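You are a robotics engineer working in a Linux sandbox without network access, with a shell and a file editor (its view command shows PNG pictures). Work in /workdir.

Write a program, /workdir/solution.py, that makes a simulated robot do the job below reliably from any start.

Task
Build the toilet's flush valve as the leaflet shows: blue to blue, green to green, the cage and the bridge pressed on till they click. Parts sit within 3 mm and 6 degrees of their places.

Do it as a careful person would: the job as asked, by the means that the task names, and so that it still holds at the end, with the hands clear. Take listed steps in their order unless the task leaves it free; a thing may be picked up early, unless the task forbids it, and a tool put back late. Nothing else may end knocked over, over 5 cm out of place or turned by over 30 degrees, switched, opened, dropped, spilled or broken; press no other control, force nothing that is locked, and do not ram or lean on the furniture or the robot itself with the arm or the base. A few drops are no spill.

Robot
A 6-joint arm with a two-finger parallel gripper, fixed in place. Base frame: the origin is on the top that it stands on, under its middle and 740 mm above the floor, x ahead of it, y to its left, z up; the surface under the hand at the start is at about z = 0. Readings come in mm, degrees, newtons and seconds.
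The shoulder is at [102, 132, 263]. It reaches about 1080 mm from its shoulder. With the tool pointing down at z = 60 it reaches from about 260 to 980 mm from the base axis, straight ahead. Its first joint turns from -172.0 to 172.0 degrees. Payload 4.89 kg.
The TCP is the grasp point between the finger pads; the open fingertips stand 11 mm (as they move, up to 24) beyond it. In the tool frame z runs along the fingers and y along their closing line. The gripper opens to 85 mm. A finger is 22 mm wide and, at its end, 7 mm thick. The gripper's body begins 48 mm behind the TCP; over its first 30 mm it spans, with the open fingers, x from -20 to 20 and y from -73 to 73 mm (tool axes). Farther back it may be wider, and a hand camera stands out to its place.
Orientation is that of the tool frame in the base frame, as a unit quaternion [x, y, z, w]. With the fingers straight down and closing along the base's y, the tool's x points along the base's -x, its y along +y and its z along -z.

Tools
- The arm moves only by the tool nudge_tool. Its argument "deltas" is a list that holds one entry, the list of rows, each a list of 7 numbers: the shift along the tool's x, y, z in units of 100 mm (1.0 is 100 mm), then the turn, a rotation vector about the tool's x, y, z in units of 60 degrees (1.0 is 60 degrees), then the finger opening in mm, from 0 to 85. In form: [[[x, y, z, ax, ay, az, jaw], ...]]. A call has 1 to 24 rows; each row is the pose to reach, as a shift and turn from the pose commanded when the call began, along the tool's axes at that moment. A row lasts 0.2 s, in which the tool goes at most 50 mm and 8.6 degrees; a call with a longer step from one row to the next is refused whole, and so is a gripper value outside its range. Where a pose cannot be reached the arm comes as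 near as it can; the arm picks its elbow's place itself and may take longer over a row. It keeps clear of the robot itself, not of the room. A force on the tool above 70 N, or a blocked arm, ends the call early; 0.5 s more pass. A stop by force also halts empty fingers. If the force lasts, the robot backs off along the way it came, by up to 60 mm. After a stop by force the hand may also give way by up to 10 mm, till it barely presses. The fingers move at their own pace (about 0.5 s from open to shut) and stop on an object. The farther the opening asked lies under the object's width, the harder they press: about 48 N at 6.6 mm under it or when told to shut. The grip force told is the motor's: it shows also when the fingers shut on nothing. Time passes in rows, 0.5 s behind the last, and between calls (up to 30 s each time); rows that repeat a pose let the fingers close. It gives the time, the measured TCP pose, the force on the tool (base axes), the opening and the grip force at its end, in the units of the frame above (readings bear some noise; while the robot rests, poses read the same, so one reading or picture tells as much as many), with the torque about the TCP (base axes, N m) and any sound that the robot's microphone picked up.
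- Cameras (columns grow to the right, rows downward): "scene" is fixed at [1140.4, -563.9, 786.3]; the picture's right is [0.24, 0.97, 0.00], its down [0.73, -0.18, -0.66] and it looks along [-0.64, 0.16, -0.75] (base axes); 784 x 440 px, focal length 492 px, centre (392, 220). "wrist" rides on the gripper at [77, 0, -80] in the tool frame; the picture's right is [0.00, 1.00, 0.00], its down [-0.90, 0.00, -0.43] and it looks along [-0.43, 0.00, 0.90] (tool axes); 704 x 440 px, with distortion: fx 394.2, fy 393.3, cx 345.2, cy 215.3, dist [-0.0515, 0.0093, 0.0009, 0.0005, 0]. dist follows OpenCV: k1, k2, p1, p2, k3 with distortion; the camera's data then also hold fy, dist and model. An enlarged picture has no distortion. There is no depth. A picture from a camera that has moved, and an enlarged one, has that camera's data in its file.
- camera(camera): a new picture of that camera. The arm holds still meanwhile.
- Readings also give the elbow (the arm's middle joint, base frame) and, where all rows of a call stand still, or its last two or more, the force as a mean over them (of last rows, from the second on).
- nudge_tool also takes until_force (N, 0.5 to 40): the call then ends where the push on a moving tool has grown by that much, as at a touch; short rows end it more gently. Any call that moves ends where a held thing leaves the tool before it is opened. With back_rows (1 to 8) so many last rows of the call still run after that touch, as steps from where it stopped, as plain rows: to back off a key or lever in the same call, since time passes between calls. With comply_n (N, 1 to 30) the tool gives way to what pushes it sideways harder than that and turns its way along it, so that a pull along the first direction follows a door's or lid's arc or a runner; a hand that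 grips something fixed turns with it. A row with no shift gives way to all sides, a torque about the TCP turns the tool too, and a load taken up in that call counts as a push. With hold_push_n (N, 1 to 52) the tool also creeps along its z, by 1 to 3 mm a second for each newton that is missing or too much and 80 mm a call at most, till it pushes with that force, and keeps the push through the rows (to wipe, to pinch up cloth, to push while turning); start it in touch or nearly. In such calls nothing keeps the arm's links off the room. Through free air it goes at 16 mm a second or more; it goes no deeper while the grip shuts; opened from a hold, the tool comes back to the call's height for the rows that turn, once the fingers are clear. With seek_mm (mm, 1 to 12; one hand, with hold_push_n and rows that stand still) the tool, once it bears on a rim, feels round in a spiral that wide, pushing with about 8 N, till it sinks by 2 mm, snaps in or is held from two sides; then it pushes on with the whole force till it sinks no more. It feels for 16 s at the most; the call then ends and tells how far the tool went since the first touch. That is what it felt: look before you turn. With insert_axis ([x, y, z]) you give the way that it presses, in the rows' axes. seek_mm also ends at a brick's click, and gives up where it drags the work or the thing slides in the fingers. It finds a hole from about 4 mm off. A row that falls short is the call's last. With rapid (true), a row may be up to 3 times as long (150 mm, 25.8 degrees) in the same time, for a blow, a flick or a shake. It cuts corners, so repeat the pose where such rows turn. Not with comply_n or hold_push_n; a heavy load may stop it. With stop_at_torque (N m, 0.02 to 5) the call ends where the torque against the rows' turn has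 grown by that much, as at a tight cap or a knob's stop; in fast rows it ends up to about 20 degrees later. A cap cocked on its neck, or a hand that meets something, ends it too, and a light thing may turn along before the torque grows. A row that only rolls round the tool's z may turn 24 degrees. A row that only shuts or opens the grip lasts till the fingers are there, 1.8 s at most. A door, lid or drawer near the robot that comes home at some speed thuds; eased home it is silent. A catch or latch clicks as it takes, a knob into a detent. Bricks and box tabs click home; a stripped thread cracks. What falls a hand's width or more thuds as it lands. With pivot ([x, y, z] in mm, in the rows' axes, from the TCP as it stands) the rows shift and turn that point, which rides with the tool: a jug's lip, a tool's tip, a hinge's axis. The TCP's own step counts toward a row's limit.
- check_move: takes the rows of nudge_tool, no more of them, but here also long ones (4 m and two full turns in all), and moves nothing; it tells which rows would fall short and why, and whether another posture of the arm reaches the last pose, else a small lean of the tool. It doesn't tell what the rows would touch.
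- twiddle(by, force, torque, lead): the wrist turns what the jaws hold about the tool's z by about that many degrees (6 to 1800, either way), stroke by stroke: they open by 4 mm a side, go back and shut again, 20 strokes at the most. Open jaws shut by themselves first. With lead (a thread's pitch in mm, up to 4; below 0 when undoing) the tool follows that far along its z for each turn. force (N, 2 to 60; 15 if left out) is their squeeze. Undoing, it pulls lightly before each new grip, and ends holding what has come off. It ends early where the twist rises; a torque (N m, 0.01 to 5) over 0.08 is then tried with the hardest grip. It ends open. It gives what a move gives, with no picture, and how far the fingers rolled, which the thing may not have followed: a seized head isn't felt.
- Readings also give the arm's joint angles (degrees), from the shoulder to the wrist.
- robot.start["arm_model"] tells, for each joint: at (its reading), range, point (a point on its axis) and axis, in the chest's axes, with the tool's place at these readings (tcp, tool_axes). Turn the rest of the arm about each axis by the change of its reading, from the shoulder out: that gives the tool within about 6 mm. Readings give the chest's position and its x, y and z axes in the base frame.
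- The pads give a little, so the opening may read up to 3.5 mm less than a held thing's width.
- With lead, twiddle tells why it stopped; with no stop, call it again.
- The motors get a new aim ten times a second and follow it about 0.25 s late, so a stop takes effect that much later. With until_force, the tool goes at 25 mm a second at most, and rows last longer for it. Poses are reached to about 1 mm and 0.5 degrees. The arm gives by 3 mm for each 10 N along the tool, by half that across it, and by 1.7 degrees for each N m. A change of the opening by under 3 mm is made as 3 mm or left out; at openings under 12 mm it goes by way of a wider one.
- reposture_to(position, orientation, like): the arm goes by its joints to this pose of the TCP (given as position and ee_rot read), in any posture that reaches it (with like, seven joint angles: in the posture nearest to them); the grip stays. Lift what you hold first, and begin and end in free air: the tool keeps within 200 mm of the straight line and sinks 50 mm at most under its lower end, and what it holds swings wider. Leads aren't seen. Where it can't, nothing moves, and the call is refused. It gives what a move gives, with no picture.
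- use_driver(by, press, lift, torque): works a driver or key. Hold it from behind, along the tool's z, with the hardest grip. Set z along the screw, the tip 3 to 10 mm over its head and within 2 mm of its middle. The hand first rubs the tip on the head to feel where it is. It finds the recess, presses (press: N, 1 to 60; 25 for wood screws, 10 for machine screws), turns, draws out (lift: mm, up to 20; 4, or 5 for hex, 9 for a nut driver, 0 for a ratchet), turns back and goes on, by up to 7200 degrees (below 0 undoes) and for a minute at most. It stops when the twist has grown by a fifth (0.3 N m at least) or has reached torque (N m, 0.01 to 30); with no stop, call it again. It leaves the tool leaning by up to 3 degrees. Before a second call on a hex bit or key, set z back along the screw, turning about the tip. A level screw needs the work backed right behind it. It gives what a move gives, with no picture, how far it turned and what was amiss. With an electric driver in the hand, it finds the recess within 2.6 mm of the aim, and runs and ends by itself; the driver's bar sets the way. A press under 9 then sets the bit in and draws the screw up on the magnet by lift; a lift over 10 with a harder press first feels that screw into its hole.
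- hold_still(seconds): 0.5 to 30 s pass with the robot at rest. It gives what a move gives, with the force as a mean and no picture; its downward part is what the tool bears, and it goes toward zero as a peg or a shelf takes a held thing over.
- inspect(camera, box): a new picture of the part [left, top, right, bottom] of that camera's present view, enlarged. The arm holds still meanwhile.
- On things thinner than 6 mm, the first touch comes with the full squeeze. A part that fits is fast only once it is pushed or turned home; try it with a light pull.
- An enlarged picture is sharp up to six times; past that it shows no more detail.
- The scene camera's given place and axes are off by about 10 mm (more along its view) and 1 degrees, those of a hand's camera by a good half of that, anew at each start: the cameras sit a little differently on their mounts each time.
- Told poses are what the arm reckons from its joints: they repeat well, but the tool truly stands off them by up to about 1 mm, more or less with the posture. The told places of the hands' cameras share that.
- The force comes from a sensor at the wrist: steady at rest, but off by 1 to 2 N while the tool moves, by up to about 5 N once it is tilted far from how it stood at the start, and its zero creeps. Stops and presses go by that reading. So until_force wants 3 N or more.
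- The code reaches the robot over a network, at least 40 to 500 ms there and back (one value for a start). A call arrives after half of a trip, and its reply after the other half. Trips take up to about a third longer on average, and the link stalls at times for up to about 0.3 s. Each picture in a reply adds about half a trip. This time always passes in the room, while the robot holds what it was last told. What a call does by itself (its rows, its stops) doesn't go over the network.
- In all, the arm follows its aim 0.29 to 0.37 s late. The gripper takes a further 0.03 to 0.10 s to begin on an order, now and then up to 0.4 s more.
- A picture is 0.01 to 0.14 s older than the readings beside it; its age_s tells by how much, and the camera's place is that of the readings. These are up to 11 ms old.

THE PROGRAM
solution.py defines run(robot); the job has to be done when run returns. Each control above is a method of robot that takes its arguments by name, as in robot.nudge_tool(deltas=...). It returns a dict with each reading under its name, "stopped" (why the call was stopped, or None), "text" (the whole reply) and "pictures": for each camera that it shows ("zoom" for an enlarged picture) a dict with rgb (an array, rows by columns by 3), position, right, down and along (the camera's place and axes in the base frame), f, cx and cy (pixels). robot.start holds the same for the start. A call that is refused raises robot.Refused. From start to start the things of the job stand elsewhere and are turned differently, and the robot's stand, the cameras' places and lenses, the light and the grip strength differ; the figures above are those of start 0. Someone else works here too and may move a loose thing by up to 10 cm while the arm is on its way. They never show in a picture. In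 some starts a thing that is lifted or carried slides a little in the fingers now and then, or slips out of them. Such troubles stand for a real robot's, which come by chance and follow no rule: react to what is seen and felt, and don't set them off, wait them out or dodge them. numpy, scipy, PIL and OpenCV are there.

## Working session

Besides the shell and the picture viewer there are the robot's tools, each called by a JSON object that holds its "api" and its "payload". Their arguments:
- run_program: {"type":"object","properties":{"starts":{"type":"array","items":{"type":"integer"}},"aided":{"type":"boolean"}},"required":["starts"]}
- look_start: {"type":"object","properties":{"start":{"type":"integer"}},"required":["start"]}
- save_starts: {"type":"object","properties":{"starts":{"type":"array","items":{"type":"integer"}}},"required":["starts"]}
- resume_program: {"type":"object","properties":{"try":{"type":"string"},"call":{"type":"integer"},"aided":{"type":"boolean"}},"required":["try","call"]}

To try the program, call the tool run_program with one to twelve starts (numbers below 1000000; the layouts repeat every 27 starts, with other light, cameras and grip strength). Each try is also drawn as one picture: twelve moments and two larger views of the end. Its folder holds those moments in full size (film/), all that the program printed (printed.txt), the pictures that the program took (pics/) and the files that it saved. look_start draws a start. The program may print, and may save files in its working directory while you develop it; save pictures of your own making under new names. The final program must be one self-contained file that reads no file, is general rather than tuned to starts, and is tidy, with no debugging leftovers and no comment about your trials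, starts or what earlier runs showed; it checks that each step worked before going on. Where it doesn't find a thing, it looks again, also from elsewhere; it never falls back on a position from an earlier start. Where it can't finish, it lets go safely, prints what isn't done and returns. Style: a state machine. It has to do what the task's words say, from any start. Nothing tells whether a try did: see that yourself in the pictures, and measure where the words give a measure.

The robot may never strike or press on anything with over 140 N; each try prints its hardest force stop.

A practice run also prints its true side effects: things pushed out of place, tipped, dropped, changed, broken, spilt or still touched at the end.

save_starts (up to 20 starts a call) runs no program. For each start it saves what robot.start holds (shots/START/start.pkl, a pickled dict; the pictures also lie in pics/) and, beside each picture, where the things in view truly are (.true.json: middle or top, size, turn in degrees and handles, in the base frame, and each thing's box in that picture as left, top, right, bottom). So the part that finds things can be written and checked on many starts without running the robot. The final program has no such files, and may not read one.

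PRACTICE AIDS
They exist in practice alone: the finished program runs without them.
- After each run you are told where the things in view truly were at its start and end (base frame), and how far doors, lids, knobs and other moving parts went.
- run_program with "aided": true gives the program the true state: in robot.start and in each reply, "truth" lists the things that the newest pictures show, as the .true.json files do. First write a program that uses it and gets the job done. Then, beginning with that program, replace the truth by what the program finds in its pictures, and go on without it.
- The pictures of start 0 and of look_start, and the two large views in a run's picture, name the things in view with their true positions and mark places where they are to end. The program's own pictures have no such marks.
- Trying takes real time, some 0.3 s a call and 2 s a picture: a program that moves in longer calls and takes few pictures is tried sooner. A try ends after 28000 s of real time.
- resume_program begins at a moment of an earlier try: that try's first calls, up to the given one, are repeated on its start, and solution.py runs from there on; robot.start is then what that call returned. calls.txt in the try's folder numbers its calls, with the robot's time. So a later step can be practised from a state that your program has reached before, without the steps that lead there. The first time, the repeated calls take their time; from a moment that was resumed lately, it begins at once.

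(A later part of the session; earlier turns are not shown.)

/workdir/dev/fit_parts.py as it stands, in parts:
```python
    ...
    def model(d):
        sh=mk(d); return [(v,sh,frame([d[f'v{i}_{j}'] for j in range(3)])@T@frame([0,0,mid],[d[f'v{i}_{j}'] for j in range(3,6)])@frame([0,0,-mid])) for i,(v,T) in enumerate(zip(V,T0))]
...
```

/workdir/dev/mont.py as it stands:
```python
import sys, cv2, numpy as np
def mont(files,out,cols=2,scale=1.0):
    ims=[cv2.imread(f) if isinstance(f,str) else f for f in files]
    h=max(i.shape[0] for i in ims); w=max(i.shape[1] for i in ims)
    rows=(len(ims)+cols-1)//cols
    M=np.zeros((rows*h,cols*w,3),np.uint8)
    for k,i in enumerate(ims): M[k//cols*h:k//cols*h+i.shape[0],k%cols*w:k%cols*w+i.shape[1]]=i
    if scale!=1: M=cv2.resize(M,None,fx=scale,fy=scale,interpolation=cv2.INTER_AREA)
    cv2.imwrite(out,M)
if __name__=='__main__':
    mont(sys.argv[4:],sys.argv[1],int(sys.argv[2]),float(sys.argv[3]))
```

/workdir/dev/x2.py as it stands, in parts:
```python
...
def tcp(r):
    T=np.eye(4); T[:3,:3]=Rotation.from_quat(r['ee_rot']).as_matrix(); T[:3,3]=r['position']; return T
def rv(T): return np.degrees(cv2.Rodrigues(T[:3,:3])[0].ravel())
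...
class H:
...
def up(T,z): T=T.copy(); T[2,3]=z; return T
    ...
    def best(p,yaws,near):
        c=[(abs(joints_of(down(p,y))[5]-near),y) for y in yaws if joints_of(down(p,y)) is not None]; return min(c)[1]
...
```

View /workdir/tmp/a.png

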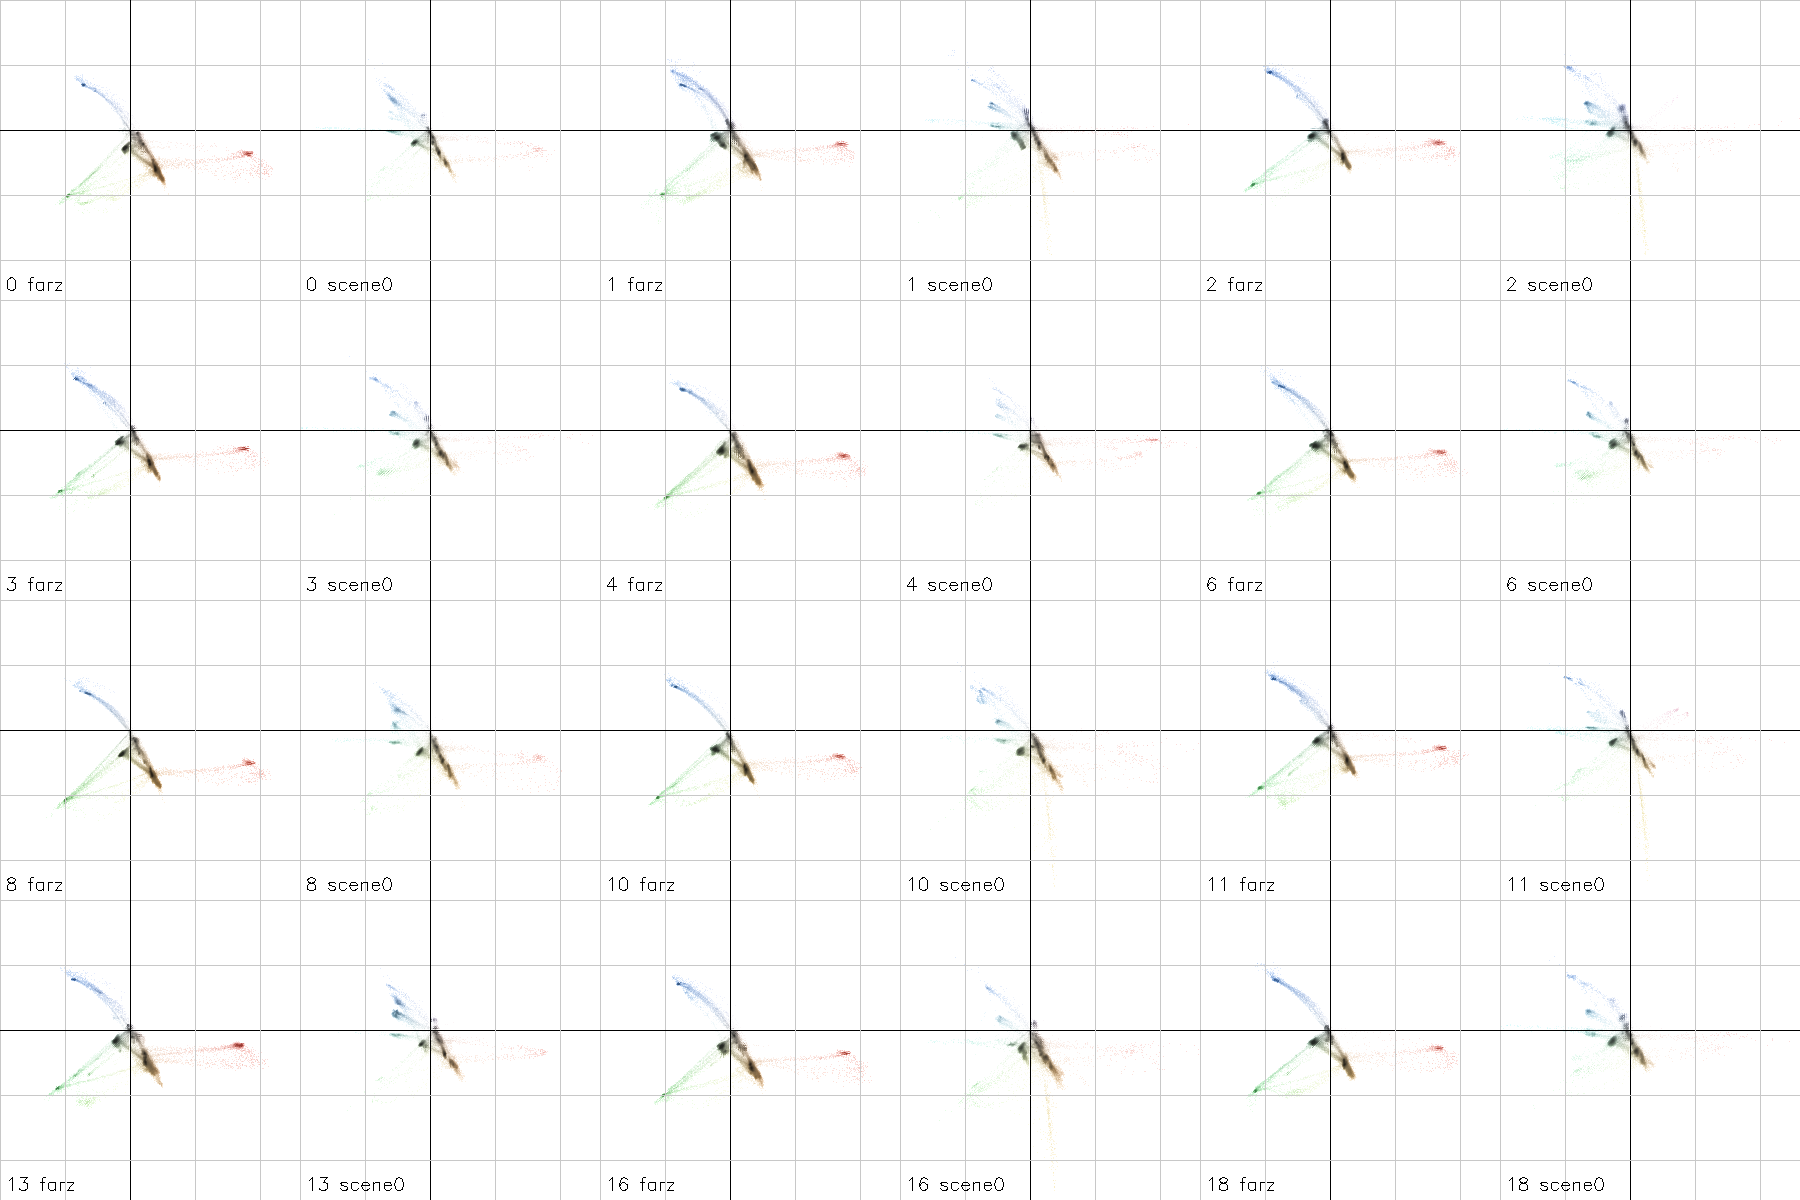

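```bash
mkdir -p /workdir/dev/src && cd /workdir && cat > dev/src/10_geometry.py <<'E'
import itertools
from functools import cached_property

import cv2
import numpy as np
from scipy.spatial.transform import Rotation

X, Y, Z = np.eye(3)
TABLE, TAN, RED, BLUE, GREEN, PALE, BLACK, ANY = range(8)


# ---------------------------------------------------------------- geometry

def norm(v):
    return np.linalg.norm(v, axis=-1)


def unit(v):
    v = np.asarray(v, float)
    return v / (norm(v)[..., None] + 1e-12)


def frame(shift=(0, 0, 0), turn=(0, 0, 0)):
    """A pose from a shift and a rotation vector."""
    pose = np.eye(4)
    pose[:3, :3] = cv2.Rodrigues(np.radians(np.asarray(turn, float)))[0]
    pose[:3, 3] = shift
    return pose


def turn_of(pose):
    return Rotation.from_matrix(pose[:3, :3]).as_rotvec(degrees=True)


def inverse(pose):
    back = np.eye(4)
    back[:3, :3] = pose[:3, :3].T
    back[:3, 3] = -pose[:3, 3] @ pose[:3, :3]
    return back


def carry(pose, points):
    return np.asarray(points) @ pose[:3, :3].T + pose[:3, 3]


def angle(a, b):
    return np.degrees(np.arccos(np.clip(unit(a) @ unit(b), -1, 1)))


def spread(low, high, step):
    """Evenly spaced values from low to high, no more than a step apart."""
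    return np.linspace(low, high, int(np.ceil(abs(high - low) / step)) + 1)


class Shape:
    """A body of turned pieces and boxes, with the edges that a camera can see on it."""

    def __init__(self, grain=4.0):
        self.grain = grain
        self.bands, self.drums, self.boxes, self.curves = [], [], [], []

    def ring(self, r, z, x=0.0, y=0.0):
        a = np.linspace(0, 2 * np.pi, int(np.clip(2.5 * r, 12, 48)), endpoint=False)
        c, s = np.cos(a), np.sin(a)
        self.curves.append((np.c_[x + r * c, y + r * s, z + 0 * a], np.c_[-s, c, 0 * a]))
        return self

    def line(self, *corners):
        for a, b in zip(np.array(corners, float), np.array(corners[1:], float)):
            n = int(np.clip(norm(b - a) / 3, 2, 24))
            self.curves.append((a + (np.arange(n)[:, None] + 0.5) / n * (b - a), np.tile(unit(b - a), (n, 1))))
        return self

    def turned(self, colour, profile, x=0.0, y=0.0):
        """A piece turned about an axis along z; the profile lists (radius, z)."""
        self.bands += [(x, y, *a, *b, colour) for a, b in zip(profile, profile[1:])]
        radii, heights = np.array(profile).T
        self.drums.append((x, y, radii.max(), heights.min(), heights.max()))
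        for r, z in dict.fromkeys(profile):
            if r > 0:
                self.ring(r, z, x, y)
        return self

    def box(self, colour, low, high, pose=np.eye(4), edged=True):
        low, high = np.minimum(low, high), np.maximum(low, high)
        self.boxes.append((pose @ frame((low + high) / 2), (high - low) / 2, colour))
        for axis, pick in itertools.product(range(3 * edged), itertools.product((0, 1), repeat=2)):
            self.line(*(carry(pose, np.where(np.insert(pick, axis, end), high, low)) for end in (0, 1)))
        return self

    @cached_property
    def skin(self):
        """Points all over the surface."""
        points = []
        for x, y, r0, z0, r1, z1, _ in self.bands:
            for t in spread(0, 1, self.grain / np.hypot(r1 - r0, z1 - z0)):
                r = r0 + t * (r1 - r0)
                a = spread(0, 2 * np.pi, self.grain / (r + 1))[1:]
                points.append(np.c_[x + r * np.cos(a), y + r * np.sin(a), z0 + t * (z1 - z0) + 0 * a])
        for pose, half, _ in self.boxes:
            grid = np.stack(np.meshgrid(*(spread(-h, h, self.grain) for h in half)), -1).reshape(-1, 3)
            points.append(carry(pose, grid[np.isclose(np.abs(grid), half).any(1)]))
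        return np.vstack(points)

    @cached_property
    def middle(self):
        return (self.skin.min(0) + self.skin.max(0)) / 2

    @cached_property
    def radius(self):
        return norm(self.skin - self.middle).max()

    def gap(self, points):
        """The least distance from the body to these points, below zero if one lies inside."""
        excess = [np.c_[np.hypot(points[:, 0] - x, points[:, 1] - y) - r,
                        np.maximum(z0 - points[:, 2], points[:, 2] - z1)] for x, y, r, z0, z1 in self.drums]
        excess += [np.abs((points - pose[:3, 3]) @ pose[:3, :3]) - half for pose, half, _ in self.boxes]
        return min((norm(np.maximum(e, 0)) + np.minimum(e.max(1), 0)).min(initial=np.inf) for e in excess)

    def outline(self, eye):
        """Points and directions along all edges, with the flanks of cylinders as seen from the eye."""
        curves = list(self.curves)
        for x, y, r0, z0, r1, z1, _ in self.bands:
            if r0 == r1:
                n = int(np.clip(abs(z1 - z0) / 2.5, 1, 20))
                z = z0 + (np.arange(n) + 0.5) / n * (z1 - z0)
                toward = np.arctan2(eye[1] - y, eye[0] - x)
                half = np.arccos(r0 / max(r0, np.hypot(eye[0] - x, eye[1] - y)))
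                for a in (toward - half, toward + half):
                    curves.append((np.c_[x + r0 * np.cos(a) + 0 * z, y + r0 * np.sin(a) + 0 * z, z], np.tile(Z, (n, 1))))
        return [np.vstack(column) for column in zip(*curves)]

    def cast(self, eye, rays):
        """How far each ray goes until it meets the body, and the colour there (-1 for a miss)."""
        depths, colours = np.full(len(rays), np.inf), np.full(len(rays), -1)
        reach = self.middle - eye
        near = np.flatnonzero(reach @ reach - (rays @ reach) ** 2 < (self.radius + 1) ** 2)
        if not len(near):
            return depths, colours
        rays, depth, seen = rays[near] + 1e-9, depths[near], colours[near]

        def keep(t, hit, colour):
            hit &= (t > 0) & (t < depth)
            depth[hit], seen[hit] = t[hit], colour

        dx, dy, dz = rays.T
        for x, y, r0, z0, r1, z1, colour in self.bands:
            ex, ey, ez = eye - (x, y, z0)
            if z0 == z1:
                t = -ez / dz
                r = np.hypot(ex + t * dx, ey + t * dy)
                keep(t, (r - r0) * (r - r1) <= 0, colour)
                continue
            k = (r1 - r0) / (z1 - z0)
            a = dx * dx + dy * dy - (k * dz) ** 2
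            b = ex * dx + ey * dy - (r0 + k * ez) * k * dz
            root = b * b - a * (ex * ex + ey * ey - (r0 + k * ez) ** 2)
            for sign in (-1, 1):
                t = (sign * np.sqrt(np.abs(root)) - b) / a
                z = ez + t * dz
                keep(t, (root > 0) & (z * (z - z1 + z0) <= 0), colour)
        for pose, half, colour in self.boxes:
            way = pose[:3, :3].T @ rays.T
            centre, span = ((pose[:3, 3] - eye) @ pose[:3, :3])[:, None] / way, half[:, None] / np.abs(way)
            t = (centre - span).max(0)
            keep(t, t <= (centre + span).min(0), colour)
        depths[near], colours[near] = depth, seen
        return depths, colours


E
cat > tmp/cls.py <<'E'
import sys,pickle,cv2; sys.path.insert(0,'dev')
from mont import mont
import numpy as np
TABLE, TAN, RED, BLUE, GREEN, PALE, BLACK, ANY = range(8)
def classify(rgb):
    t=np.log(cv2.GaussianBlur(rgb.astype(np.float32),(0,0),.8)+12); u=t[...,0]-t[...,1]; v=t[...,2]-t[...,1]
    warm=.53*u-.85*v; green=-.85*u-.53*v; light=t.max(2)
    top=(green>.08)&(green<.2)&(np.abs(warm)<.25)
    warm=warm-np.median(warm[top]); light=light-np.median(light[top])
    return np.select([green<-.25,green>.3,warm<-.27,green>.065,light<-.55,warm>.17],[RED,GREEN,BLUE,TABLE,BLACK,TAN],PALE)
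PAL=np.array([(90,110,90),(110,170,220),(0,0,255),(255,60,0),(0,220,0),(255,255,255),(0,0,0)],np.uint8)
if __name__=='__main__':
  ims=[]
  for s in (0,1,2,8,13,16,18,4):
    L=pickle.load(open(f'runs/008_start{s}/log.pkl','rb'))
    for p in L:
        if p['name'] in('scene0','farz','nearz','base'): ims.append(PAL[classify(p['rgb'])][:440,:740])
  mont(ims,'tmp/a.png',4,.62)
E
python3 tmp/cls.py
```

```text
(no output)
```

View /workdir/tmp/a.png

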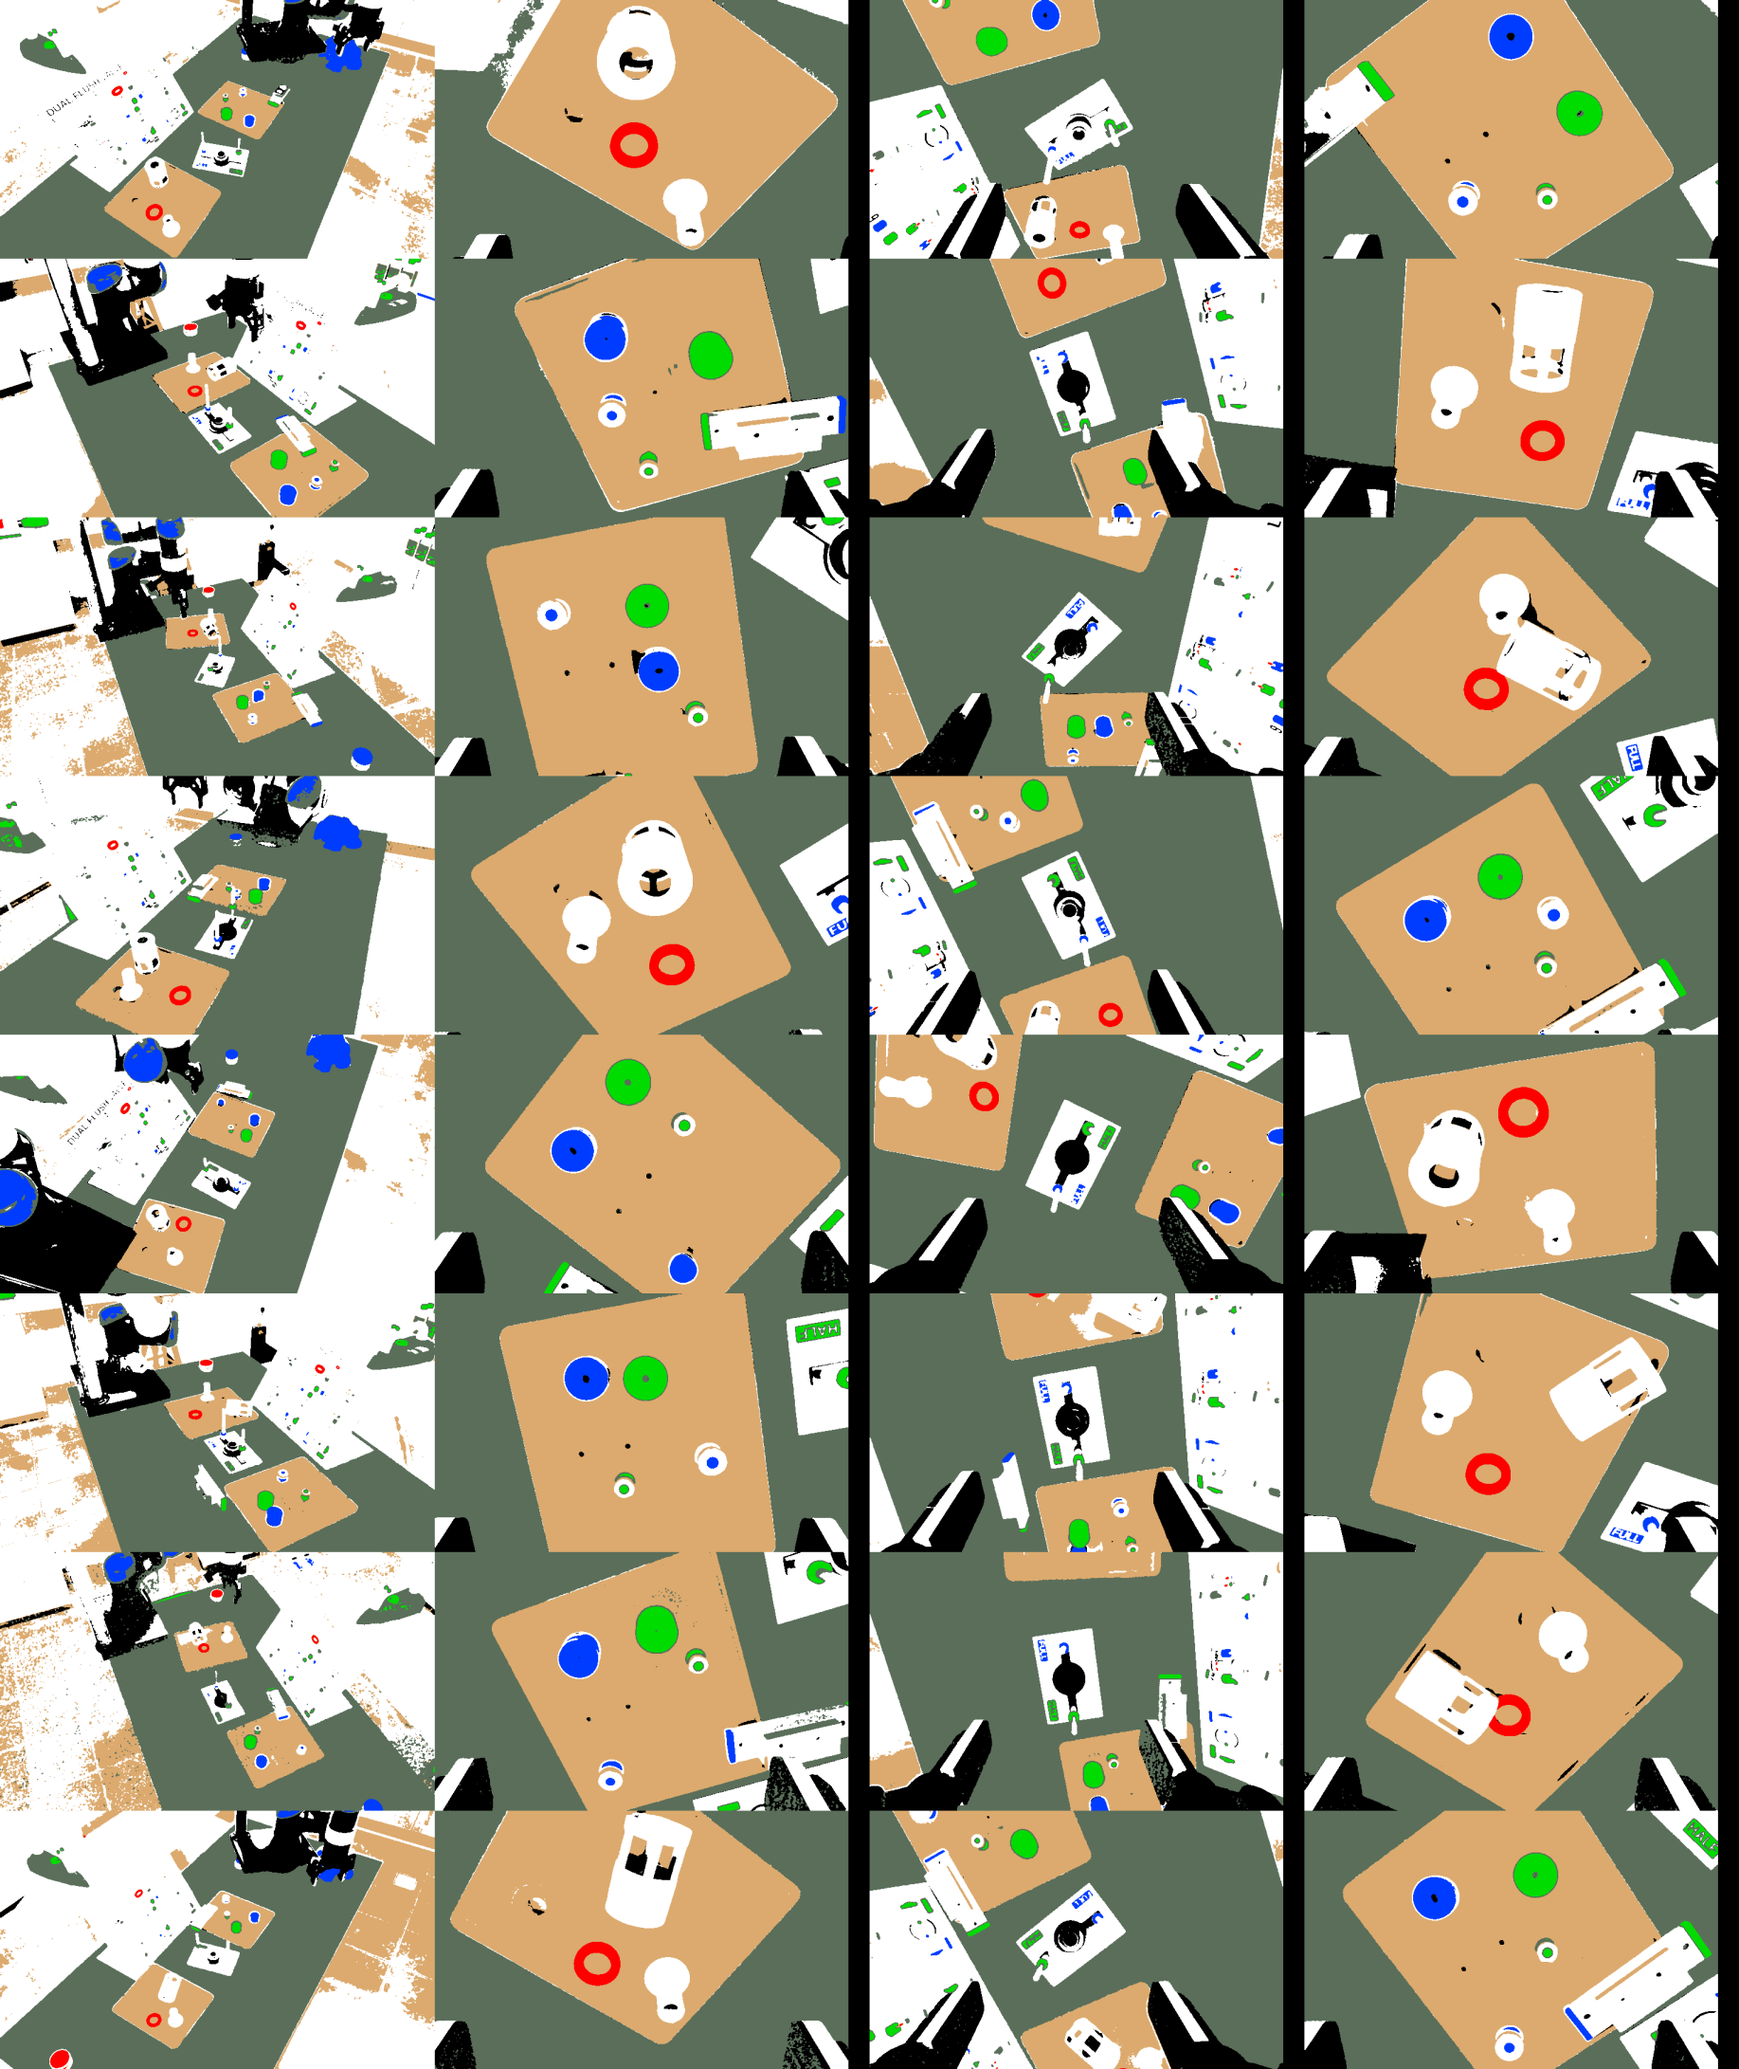

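```bash
cd /workdir && sed -i 's/TABLE, TAN, RED, BLUE, GREEN, PALE, BLACK, ANY = range(8)/TABLE, TAN, RED, BLUE, GREEN, GREY, ANY = range(7)/' dev/src/10_geometry.py && cat > dev/src/20_models.py <<'E'
# ---------------------------------------------------------------- what things look like

ROD, ROD_TOP, TRAY_FLOOR = 58.0, 126.0, 4.0
TRAY = np.array([114.0, 134.0])
FLIP = frame(turn=180 * Y)
CAMERA = frame((76.87, 0, -79.8), -25.45 * Y) @ frame(turn=90 * Z)


def base_shape():
    shape = Shape().box(GREY, (-85, -55, 0), (85, 55, 10.5)).box(GREY, (-70, -8.75, 10.5), (70, 8.75, 17))
    shape.turned(GREY, [(32, 10.5), (32, 17.7), (24.4, 17.7)])
    shape.turned(GREY, [(24.4, 17.7), (24.4, 28.7), (23.4, 29.7), (14.5, 29.7)])
    shape.turned(GREY, [(14.5, 29.7), (14.5, 35), (13.5, 36), (11.3, 36), (10.3, 35), (10.3, 12)])
    for side, colour, top in ((-1, BLUE, 40), (1, GREEN, 66)):
        shape.turned(GREY, [(4, 17), (4, 124), (2.8, ROD_TOP), (0, ROD_TOP)], side * ROD)
        shape.turned(colour, [(4, top - 6), (8.5, top - 6), (8.5, top), (4, top)], side * ROD)
        shape.box(colour, (side * 38, -47, 10.5), (side * 78, -33, 10.6))
    return shape


def seal_shape():
    return Shape().turned(RED, [(15, 0), (24, 0), (24, 9), (15, 9), (15, 0)])


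def tube_shape():
    shape = Shape().turned(GREY, [(0, 0), (9, 0), (9, 13)])
    shape.turned(GREY, [(9, 13), (23, 13), (23, 17), (12, 17)])
    return shape.turned(GREY, [(12, 17), (12, 75), (11, 76), (9.3, 76), (9.3, 17), (0, 17)])


def cage_shape():
    shape = Shape().turned(GREY, [(25.5, 12), (25.5, 0), (28.5, 0), (28.5, 12)]).turned(ANY, [(28.5, 12), (28.5, 42)])
    return shape.turned(GREY, [(28.5, 42), (28.5, 86), (12.7, 86), (12.7, 82), (25.5, 82), (25.5, 42)])


def float_shape(colour):
    return Shape().turned(colour, [(6.5, 0), (18.5, 0), (18.5, 28), (6.5, 28), (4.5, 26), (4.5, 2), (6.5, 0)])


def bridge_shape():
    shape = Shape().box(GREY, (-65.6, -19, 0), (65.6, 19, 10))
    shape.box(GREY, (-39.7, -19, 10), (39.7, 19, 36))
    for side, colour, bore in ((-1, BLUE, 14.15), (1, GREEN, 10.1)):
        shape.box(colour, (side * 65.6, -19, 0), (side * 72, 19, 10))
        shape.ring(4.45, 10, side * ROD).ring(4.45, 0, side * ROD).ring(bore, 36, side * 20)
    return shape


def button_shape(colour, r, dot):
    shape = Shape(3).turned(colour, [(0, 0), (2.5, 0), (2.5, 14.5)])
    shape.turned(colour, [(2.5, 14.5), (r, 14.5), (r, 25.8)])
    shape.turned(GREY, [(r, 25.8), (r, 34), (r - 1, 35), (dot, 35)])
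    return shape.turned(colour, [(dot, 35), (0, 35)])


def tip_of(opening):
    """How far the fingertips stand beyond the TCP."""
    return -32.7 + 57 * np.sqrt(1 - (0.643 - (85 - opening) / 114) ** 2)


E
cat > dev/src/30_vision.py <<'E'
# ---------------------------------------------------------------- seeing

class Estimate:
    """A pose, and how far it may be off along and about its own axes."""

    def __init__(self, pose, doubt=(0,) * 6):
        self.pose, self.doubt = pose, doubt


class Thing(Estimate):
    """A shape at a pose, which it has had since the view with the given number."""

    def __init__(self, shape, pose=None, doubt=(0,) * 6, since=0):
        super().__init__(pose, doubt)
        self.shape, self.since = shape, since

    @property
    def middle(self):
        return carry(self.pose, self.shape.middle)


def sample(image, pixels, how=cv2.INTER_LINEAR):
    pixels = pixels.astype(np.float32)
    return cv2.remap(image, pixels[..., 0], pixels[..., 1], how, borderMode=cv2.BORDER_REPLICATE)


class Camera(Estimate):
    """How a camera truly sits against its told pose, and the tint of its pictures."""

    def __init__(self):
        super().__init__(np.eye(4), (8, 8, 8, 1, 1, 1))
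        self.tint = 0.07

    def colours(self, rgb, whole):
        tone = np.log(cv2.GaussianBlur(rgb.astype(np.float32), (0, 0), 0.8) + 12)
        warm, green = tone @ (0.53, 0.32, -0.85), tone @ (-0.85, 1.38, -0.53)
        top = (green > 0.08) & (green < 0.2) & (np.abs(warm) < 0.3)
        if whole and top.mean() > 0.1:
            self.tint = np.median(warm[top])
        warm -= self.tint
        tests = [green < -0.25, green > 0.3, warm < -0.27, green > 0.065, warm > 0.17]
        return np.select(tests, [RED, GREEN, BLUE, TABLE, TAN], GREY).astype(np.uint8)


class View:
    """One picture, with the place from which it was taken."""

    def __init__(self, picture, camera, number, whole=True):
        self.camera, self.number, self.hand = camera, number, []
        self.told = frame(picture["position"])
        axes = np.column_stack([picture[key] for key in ("right", "down", "along")])
        self.told[:3, :3] = Rotation.from_matrix(axes).as_matrix()
        self.slip = Estimate(np.eye(4))
        self.f, self.centre = picture["f"], np.array([picture["cx"], picture["cy"]]) - 0.5
        self.size = np.array(picture["rgb"].shape[1::-1])
        self.tone = cv2.GaussianBlur(np.log(picture["rgb"].astype(np.float32) + 25), (0, 0), 0.8)
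        self.colours = camera.colours(picture["rgb"], whole)

    @property
    def pose(self):
        return self.told @ self.camera.pose @ self.slip.pose

    def project(self, points):
        """Pixels of points given in the camera's frame."""
        return points[..., :2] / np.maximum(points[..., 2:], 1) * self.f + self.centre

    def pixels(self, points):
        return self.project(carry(inverse(self.pose), points))

    def shows(self, pixels, border=3):
        return ((pixels >= border) & (pixels < self.size - border)).all(-1)

    def rays(self, pixels):
        flat = (pixels - self.centre) / self.f
        return unit(np.concatenate([flat, np.ones_like(flat[..., :1])], -1)) @ self.pose[:3, :3].T

    def on_level(self, pixels, z):
        """Where the rays through these pixels meet a level plane."""
        eye, rays = self.pose[:3, 3], self.rays(pixels)
        return eye + rays * (z - eye[2]) / np.minimum(rays[..., 2:], -0.05)

    def cast(self, things, rays):
        """Depth and colour of the nearest of the things along each ray."""
        depths, colours = np.full(len(rays), np.inf), np.full(len(rays), -1)
        eye = self.pose[:3, 3]
        for thing in things:
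            depth, colour = thing.shape.cast(carry(inverse(thing.pose), eye), rays @ thing.pose[:3, :3])
            nearer = depth < depths
            depths[nearer], colours[nearer] = depth[nearer], colour[nearer]
        return depths, colours

    def present(self, scenery):
        return self.hand + [thing for thing in scenery if thing.since <= self.number]

    def outline(self, thing, scenery):
        """The thing's edge points that this view can show, and the share of the unhidden ones that they make up."""
        eye = self.pose[:3, 3]
        own_eye = carry(inverse(thing.pose), eye)
        points, tangents = thing.shape.outline(own_eye)
        span, sideways = norm(points - own_eye), np.cross(unit(points - own_eye), tangents)
        depths = [thing.shape.cast(own_eye, unit(points + s * unit(sideways) - own_eye))[0] for s in (-0.15, 0.15)]
        open_ = (np.maximum(*depths) > span - 0.6) & (np.minimum(*depths) > span - 4) & (norm(sideways) > 0.2)
        placed = carry(thing.pose, points)
        seen = np.flatnonzero(open_ & self.shows(self.pixels(placed)))
        others = [other for other in self.present(scenery) if other is not thing]
        seen = seen[self.cast(others, unit(placed[seen] - eye))[0] > span[seen] - 2.5]
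        return points[seen], tangents[seen], len(seen) / max(1, open_.sum())

    def edges(self, pixels, normals, blur):
        """How far along each normal the picture has an edge, and how sure that is."""
        t = spread(-3 * blur, 3 * blur, max(0.5, blur / 6))
        step = t[1] - t[0]
        line, across = pixels[:, None] + t[:, None] * normals[:, None], max(1.0, step) * normals[:, None]
        slope = norm(sample(self.tone, line + across) - sample(self.tone, line - across))
        before, at, after = slope[:, :-2], slope[:, 1:-1], slope[:, 2:]
        offset = t[1:-1] + step * np.clip(0.5 * (before - after) / np.minimum(before - 2 * at + after, -1e-6), -1, 1)
        weight = (at >= before) * (at > after) * np.clip(at - 0.04, 0, 0.4) * np.exp(-0.5 * (offset / blur) ** 2)
        total = weight.sum(1)
        return (weight * offset).sum(1) / (total + 1e-9), total / (total + 0.05)

    def misfit(self, thing, points, tangents, tolerance):
        """Weighted offsets of the outline from the picture's edges, and how they change with both poses."""
        relative = inverse(self.pose) @ thing.pose
        seen = carry(relative, points)
        pixels, scale = self.project(seen), seen[:, 2] / self.f
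        normals = unit((self.project(carry(relative, points + 0.1 * tangents)) - pixels)[:, ::-1] * (-1, 1))
        blur = max(0.9, tolerance / np.median(scale))
        offset, sure = self.edges(pixels, normals, blur)
        slope = np.c_[normals, -(normals * seen[:, :2]).sum(1) / seen[:, 2]]
        own = slope @ relative[:3, :3]
        weight = np.sqrt(sure) / np.maximum(blur * scale, 0.5)
        by_thing = np.c_[own, np.radians(np.cross(points, own))] * weight[:, None]
        by_camera = -np.c_[slope, np.radians(np.cross(seen, slope))] * weight[:, None]
        return offset * scale * weight, by_thing, by_camera, sure.mean()


def adjust(things, views, scenery, tolerances, cameras=()):
    """Shifts the things, and the cameras if given, until their outlines lie on the edges in all views."""
    for view in views:
        view.slip.pose = np.eye(4)
        view.slip.doubt = np.repeat((0.3, 0.05), 3) * (1 if cameras or view is not views[-1] else 0.2)
    loose = [*things, *cameras, *(view.slip for view in views)]
    slots = {estimate: np.arange(6) + 6 * i for i, estimate in enumerate(loose)}
    firmness = 1 / (np.concatenate([estimate.doubt for estimate in loose]) + 1e-4) ** 2
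    drift = np.zeros(len(firmness))
    for i, tolerance in enumerate(tolerances):
        if i % 4 == 0:
            outlines = [(view, thing, *view.outline(thing, scenery)[:2]) for view in views for thing in things
                        if thing.since <= view.number]
        normal, pull = np.diag(firmness), -firmness * drift
        for view, thing, points, tangents in outlines:
            if len(points) > 8:
                offset, by_thing, by_camera, _ = view.misfit(thing, points, tangents, tolerance)
                movers = [view.slip] + [view.camera] * (view.camera in cameras)
                columns = np.hstack([by_thing] + [by_camera] * len(movers))
                slot = np.concatenate([slots[estimate] for estimate in [thing] + movers])
                normal[np.ix_(slot, slot)] += columns.T @ columns
                pull[slot] += columns.T @ offset
        step = np.linalg.solve(normal, pull)
        drift += step
        for estimate, slot in slots.items():
            estimate.pose = estimate.pose @ frame(*step[slot].reshape(2, 3))


E
cat > dev/lib.py <<'E'
import sys,pickle,glob,time; sys.path.insert(0,'/workdir/dev')
for _f in sorted(glob.glob('/workdir/dev/src/*.py')): exec(compile(open(_f).read(),_f,'exec'))
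from mont import mont
np.set_printoptions(precision=2,suppress=True,linewidth=200)
SETS=(0,1,2,3,4,6,8,10,11,13,16,18)
def load(f):
    L=[p for p in pickle.load(open(f,'rb')) if 'rgb' in p]; T={}
    for p in L[::-1]:
        for t in p.get('truth') or []: T[t['name']]=t
    return L,T
def draw(v,things,rgb,k=1,scenery=(),col=(0,0,255)):
    im=cv2.resize(rgb[:,:,::-1],None,fx=k,fy=k,interpolation=cv2.INTER_CUBIC)
    for t in things:
        P,_,_=v.outline(t,list(scenery))
        for p in v.pixels(carry(t.pose,P)): cv2.circle(im,tuple((((p+.5)*k-.5)*16).astype(int)),13,col,-1,cv2.LINE_AA,4)
    return im
def snap(v,t,mm=16):
    P,Tn,_=v.outline(t,[]); rel=inverse(v.pose)@t.pose; q=carry(rel,P); px=v.project(q); n=unit((v.project(carry(rel,P+.1*Tn))-px)[:,::-1]*(-1,1)); k=v.f/np.median(q[:,2])
    im=cv2.GaussianBlur(v.tone,(0,0),max(1,.4*k)); gx=cv2.Sobel(im,-1,1,0); gy=cv2.Sobel(im,-1,0,1); best=(-1,0,0); g=np.arange(-mm,mm+.1,.8)
    for dx in g:
        q=px[None]+np.stack([dx+0*g,g],1)[:,None]*k
        s=np.minimum(norm(sample(gx,q)*n[None,:,:1]+sample(gy,q)*n[None,:,1:]),.5).mean(1); j=s.argmax()
        if s[j]>best[0]: best=(s[j],dx,g[j])
    return np.array([best[1],best[2],0])
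E
cat > dev/cal.py <<'E'
exec(open('/workdir/dev/lib.py').read())
out={}
for s in SETS:
    L,T=load(f'runs/008_start{s}/log.pkl'); cam,sc=Camera(),Camera(); V={p['name']:View(p,sc if 'scene' in p['name'] else cam,0,not p['name'].endswith('z')) for p in L}
    b=T['flush valve base']; B=Thing(base_shape(),frame([*b['centre'][:2],0],[0,0,b['yaw']]),(.3,.3,0,0,0,.3))
    cam.pose=frame(-snap(V['basez'],B)); t0=time.time()
    W=[V[k] for k in('far','near','base','basez')]
    adjust([B],W,[],(6,5,4,4,3,3,2,2,1.5,1,1,.5),[cam]); B.doubt=(3,3,0,0,0,3); adjust([B],W,[],(1,1,.5,.5),[cam])
    sc.pose=frame(-snap(V['scene1'],B,40))
    print(s,cam.pose[:3,3],turn_of(cam.pose),B.pose[:2,3]-b['centre'][:2],round((turn_of(B.pose)[2]-b['yaw']),2),np.array([v.misfit(B,*v.outline(B,[])[:2],.3)[3] if v.outline(B,[])[2]>0.02 else 0 for v in W]),round(time.time()-t0,2))
    out[s]=(cam.pose,sc.pose,B.pose)
pickle.dump(out,open('tmp/cal.pkl','wb'))
E
python3 dev/cal.py
```

```text
0 [-8.07 -3.45  6.42] [ 0.33 -0.64  0.02] [ 0.26 -0.73] 0.46 [0.8  0.79 0.81 0.8 ] 0.72
1 [ 1.92 -0.44 -6.8 ] [ 0.49 -0.57 -0.06] [1.48 0.97] 0.1 [0.67 0.48 0.72 0.72] 0.73
2 [ 0.24 -1.42 -5.57] [ 0.24  0.07 -0.07] [-1.01 -1.54] 0.6 [0.81 0.33 0.77 0.74] 0.69
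3 [-5.23 -1.88 -1.09] [ 0.08 -0.39 -0.26] [-0.96 -0.99] 0.63 [0.8  0.6  0.8  0.78] 0.73
4 [2.4  2.23 1.78] [0.34 0.24 0.1 ] [ 0.03 -0.21] 0.36 [0.79 0.78 0.78 0.78] 0.7
6 [ 1.6  -3.49 -9.85] [0.26 0.18 0.72] [-0.18  0.36] 0.42 [0.77 0.67 0.78 0.76] 0.72
8 [ 4.8  -8.78  3.61] [ 0.13 -0.05  0.46] [-0.93  0.2 ] -0.39 [0.76 0.79 0.75 0.76] 0.73
10 [5.6  1.86 8.02] [-0.24 -0.08 -0.11] [-0.13  0.67] 0.11 [0.76 0.6  0.75 0.74] 0.74
11 [-3.03  9.   -1.17] [ 0.3  -0.31 -0.17] [ 0.37 -0.87] -0.34 [0.79 0.49 0.79 0.79] 0.74
13 [0.15 5.09 6.15] [-0.17 -0.05  0.13] [0.31 0.73] -0.42 [0.8  0.88 0.77 0.76] 0.65
16 [ 2.51 -3.28  6.37] [-0.5  -0.27  0.15] [0.21 0.82] -0.2 [0.78 0.45 0.77 0.76] 0.67
18 [  2.02   0.62 -12.35] [ 0.23  0.44 -0.07] [0.29 0.62] 0.4 [0.79 0.25 0.79 0.78] 0.68
```

```bash
cd /workdir && cat >> dev/lib.py <<'E'
def calibrated(s):
    L,T=load(f'/workdir/runs/008_start{s}/log.pkl'); cam,sc=Camera(),Camera(); V={p['name']:View(p,sc if 'scene' in p['name'] else cam,0,not p['name'].endswith('z')) for p in L}
    for p in L: V[p['name']].rgb=p['rgb']; V[p['name']].jaw=p['grip']
    cam.pose,sc.pose,B=pickle.load(open('/workdir/tmp/cal.pkl','rb'))[s]
    return V,T,Thing(base_shape(),B)
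def ortho(v,pose,hx,hy,k,step=20):
    x,y=np.meshgrid(np.arange(-hx,hx,1/k),np.arange(hy,-hy,-1/k)); im=sample(v.rgb,v.pixels(carry(pose,np.dstack([x,y,0*x]))),cv2.INTER_CUBIC)[:,:,::-1].copy()
    for a in range(-300,301,step):
        for b in range(-300,301,step): cv2.circle(im,(int((a+hx)*k),int((hy-b)*k)),2 if a and b else 3,(0,0,255),-1)
    return im
E
cat > tmp/v1.py <<'E'
exec(open('/workdir/dev/lib.py').read())
ims=[]
for s in SETS:
    V,T,B=calibrated(s); print(s,[(T[n]['centre'],T[n]['yaw'],T[n]['size']) if n in T else None for n in ('valve body tray','valve top tray','flush valve leaflet')])
for s,n,vn,z in ((6,'valve body tray','nearz',12),(0,'valve top tray','nearz',16),(8,'valve body tray','farz',12),(13,'valve top tray','farz',16)):
    V,T,B=calibrated(s)
    if n in T: t=T[n]; ims.append(ortho(V[vn],frame([*t['centre'][:2],z],[0,0,t['yaw']]),130,150,2))
mont(ims,'tmp/a.png',4)
E
python3 tmp/v1.py
```

```text
0 [([679.0, -643.0, 9.0], 135.0, [228.0, 268.0, 18.0]), ([347.0, -311.0, 11.0], 135.0, [228.0, 268.0, 21.0]), ([393.0, -714.0, 133.0], 133.0, [420.0, 193.0, 265.0])]
1 [([221.0, -314.0, 9.0], -90.0, [228.0, 268.0, 18.0]), ([225.0, -785.0, 11.0], -90.0, [228.0, 268.0, 21.0]), ([477.0, -485.0, 133.0], -90.0, [420.0, 193.0, 265.0])]
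2 [([286.0, -225.0, 9.0], -107.0, [228.0, 268.0, 18.0]), ([325.0, -735.0, 11.0], -90.0, [228.0, 268.0, 21.0]), ([570.0, -500.0, 133.0], -90.0, [420.0, 193.0, 265.0])]
3 [([306.0, -293.0, 9.0], -81.0, [228.0, 268.0, 18.0]), ([325.0, -785.0, 11.0], -90.0, [228.0, 268.0, 21.0]), ([570.0, -550.0, 133.0], -90.0, [420.0, 193.0, 265.0])]
4 [([679.0, -643.0, 9.0], 135.0, [228.0, 268.0, 18.0]), ([347.0, -311.0, 11.0], 135.0, [228.0, 268.0, 21.0]), ([340.0, -650.0, 133.0], 135.0, [420.0, 193.0, 265.0])]
6 [([325.0, -315.0, 9.0], -90.0, [228.0, 268.0, 18.0]), ([325.0, -785.0, 11.0], -90.0, [228.0, 268.0, 21.0]), ([584.0, -561.0, 133.0], -90.0, [420.0, 193.0, 265.0])]
8 [([935.0, 25.0, 9.0], 180.0, [228.0, 268.0, 18.0]), ([465.0, 25.0, 11.0], -180.0, [228.0, 268.0, 21.0]), ([697.0, -236.0, 133.0], -180.0, [420.0, 193.0, 265.0])]
10 [([256.0, -226.0, 9.0], -101.0, [228.0, 268.0, 18.0]), ([275.0, -685.0, 11.0], -90.0, [228.0, 268.0, 21.0]), ([527.0, -358.0, 133.0], -90.0, [420.0, 193.0, 265.0])]
11 [([231.0, -297.0, 9.0], -106.0, [228.0, 268.0, 18.0]), ([275.0, -785.0, 11.0], -90.0, [228.0, 268.0, 21.0]), ([532.0, -519.0, 133.0], -91.0, [420.0, 193.0, 265.0])]
13 [([182.0, -307.0, 9.0], 9.0, [228.0, 268.0, 18.0]), ([685.0, -275.0, 11.0], 0.0, [228.0, 268.0, 21.0]), ([450.0, -30.0, 133.0], 0.0, [420.0, 193.0, 265.0])]
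16 [([275.0, -265.0, 9.0], -90.0, [228.0, 268.0, 18.0]), ([275.0, -735.0, 11.0], -90.0, [228.0, 268.0, 21.0]), ([533.0, -481.0, 133.0], -90.0, [420.0, 193.0, 265.0])]
18 [([308.0, -263.0, 9.0], -98.0, [228.0, 268.0, 18.0]), ([325.0, -785.0, 11.0], -90.0, [228.0, 268.0, 21.0]), ([575.0, -564.0, 133.0], -90.0, [420.0, 193.0, 265.0])]
```

View /workdir/tmp/a.png

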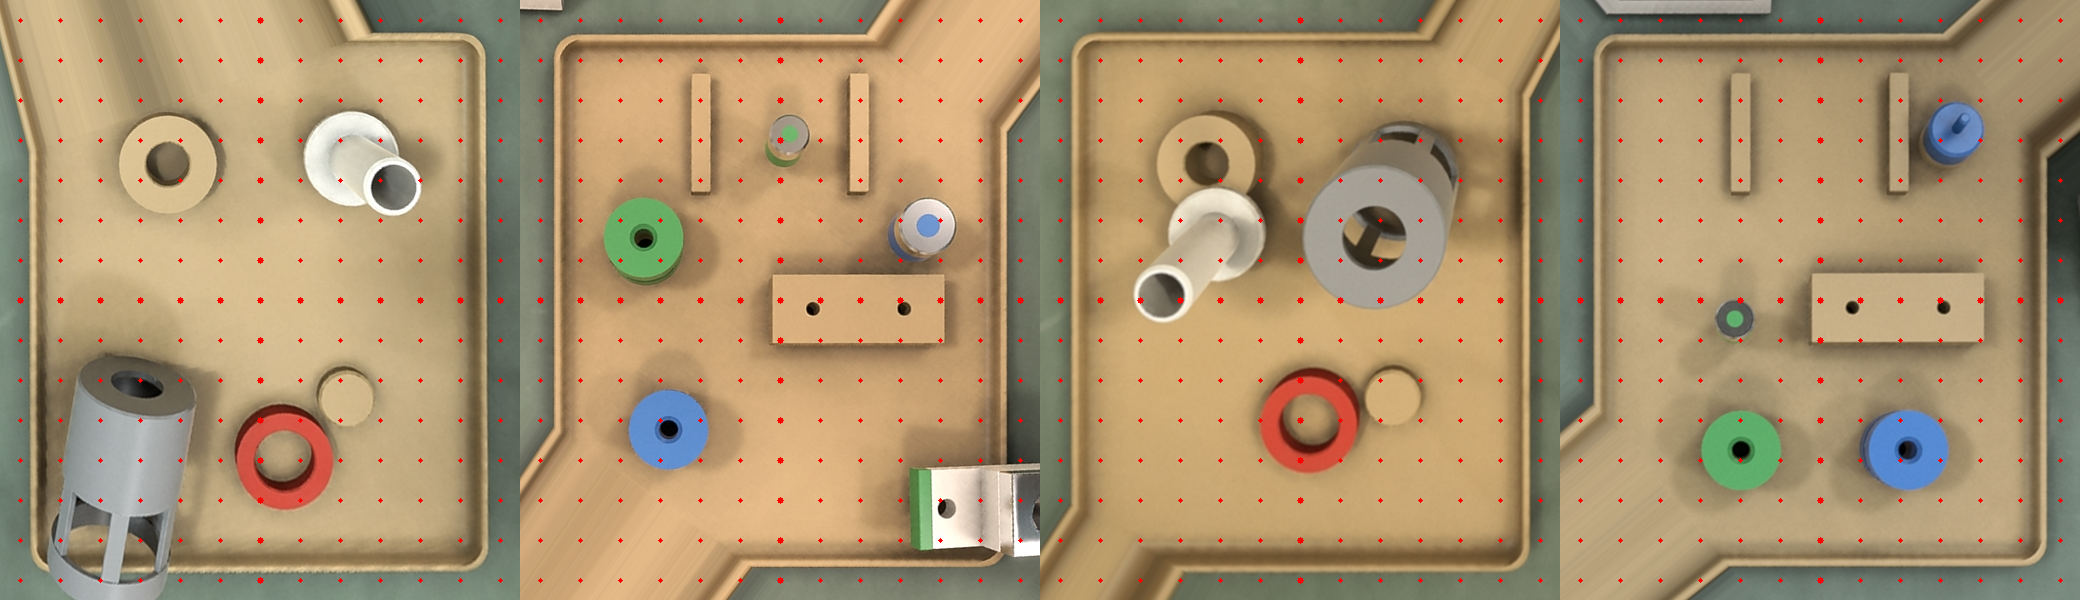

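```bash
cd /workdir && cat >> dev/lib.py <<'E'
def fitdims(model,x0,sig,spans,dsig=3.):
    """model(dict)->list of (view,Thing); outlines must keep their point count"""
    keys=list(x0); x=np.array([x0[k] for k in keys],float); xi=x.copy(); s=np.array([sig.get(k,dsig) for k in keys],float)
    for sp in spans:
        obs=[]
        for v,t in model(dict(zip(keys,x))):
            eye=carry(inverse(t.pose),v.pose[:3,3]); A,_=t.shape.outline(eye); P,Tn,_=v.outline(t,getattr(t,'scenery',[]))
            if len(P)<5: obs.append(None); continue
            from scipy.spatial import cKDTree
            idx=cKDTree(A).query(P)[1]; W=carry(t.pose,P); px=v.pixels(W); n=unit((v.pixels(carry(t.pose,P+.1*Tn))-px)[:,::-1]*(-1,1)); mm=np.median(norm(W-v.pose[:3,3]))/v.f
            o,w=v.edges(px,n,max(.9,sp/mm)); obs.append((idx,px,n,o*mm,w/max(sp,mm,.5)**2,mm,len(A)))
        J=[]
        for i in range(len(x)):
            y=x.copy(); y[i]+=1e-3; col=[]
            for (v,t),o in zip(model(dict(zip(keys,y))),obs):
                if o is None: continue
                A,_=t.shape.outline(carry(inverse(t.pose),v.pose[:3,3]))
                col.append(((v.pixels(carry(t.pose,A[o[0]]))-o[1])*o[2]).sum(1)*o[5]/1e-3 if len(A)==o[6] else 0*o[3])
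            J.append(np.concatenate(col))
        J=np.array(J).T; r=np.concatenate([o[3] for o in obs if o]); w=np.concatenate([o[4] for o in obs if o])
        x=x+np.linalg.solve(J.T@(J*w[:,None])+np.diag(1/s**2),J.T@(w*r)-(x-xi)/s**2)
    return dict(zip(keys,x))
def show(d): print({k:round(float(v),2) for k,v in d.items() if k[0]!='_'})
E
cat > tmp/v1.py <<'E'
exec(open('/workdir/dev/lib.py').read())
ims=[]
for s,vn in ((0,'base'),(6,'far'),(1,'near'),(13,'base'),(2,'scene1'),(8,'scene1')):
    V,T,B=calibrated(s); t=T['flush valve leaflet']; P=frame([*t['centre'][:2],0],[0,0,t['yaw']])
    ims.append(ortho(V[vn],P@frame([0,-96.5,0],[62,0,0])@frame([0,150,0]),230,170,1.4))
mont(ims,'tmp/a.png',3)
E
python3 tmp/v1.py
```

```text
(no output)
```

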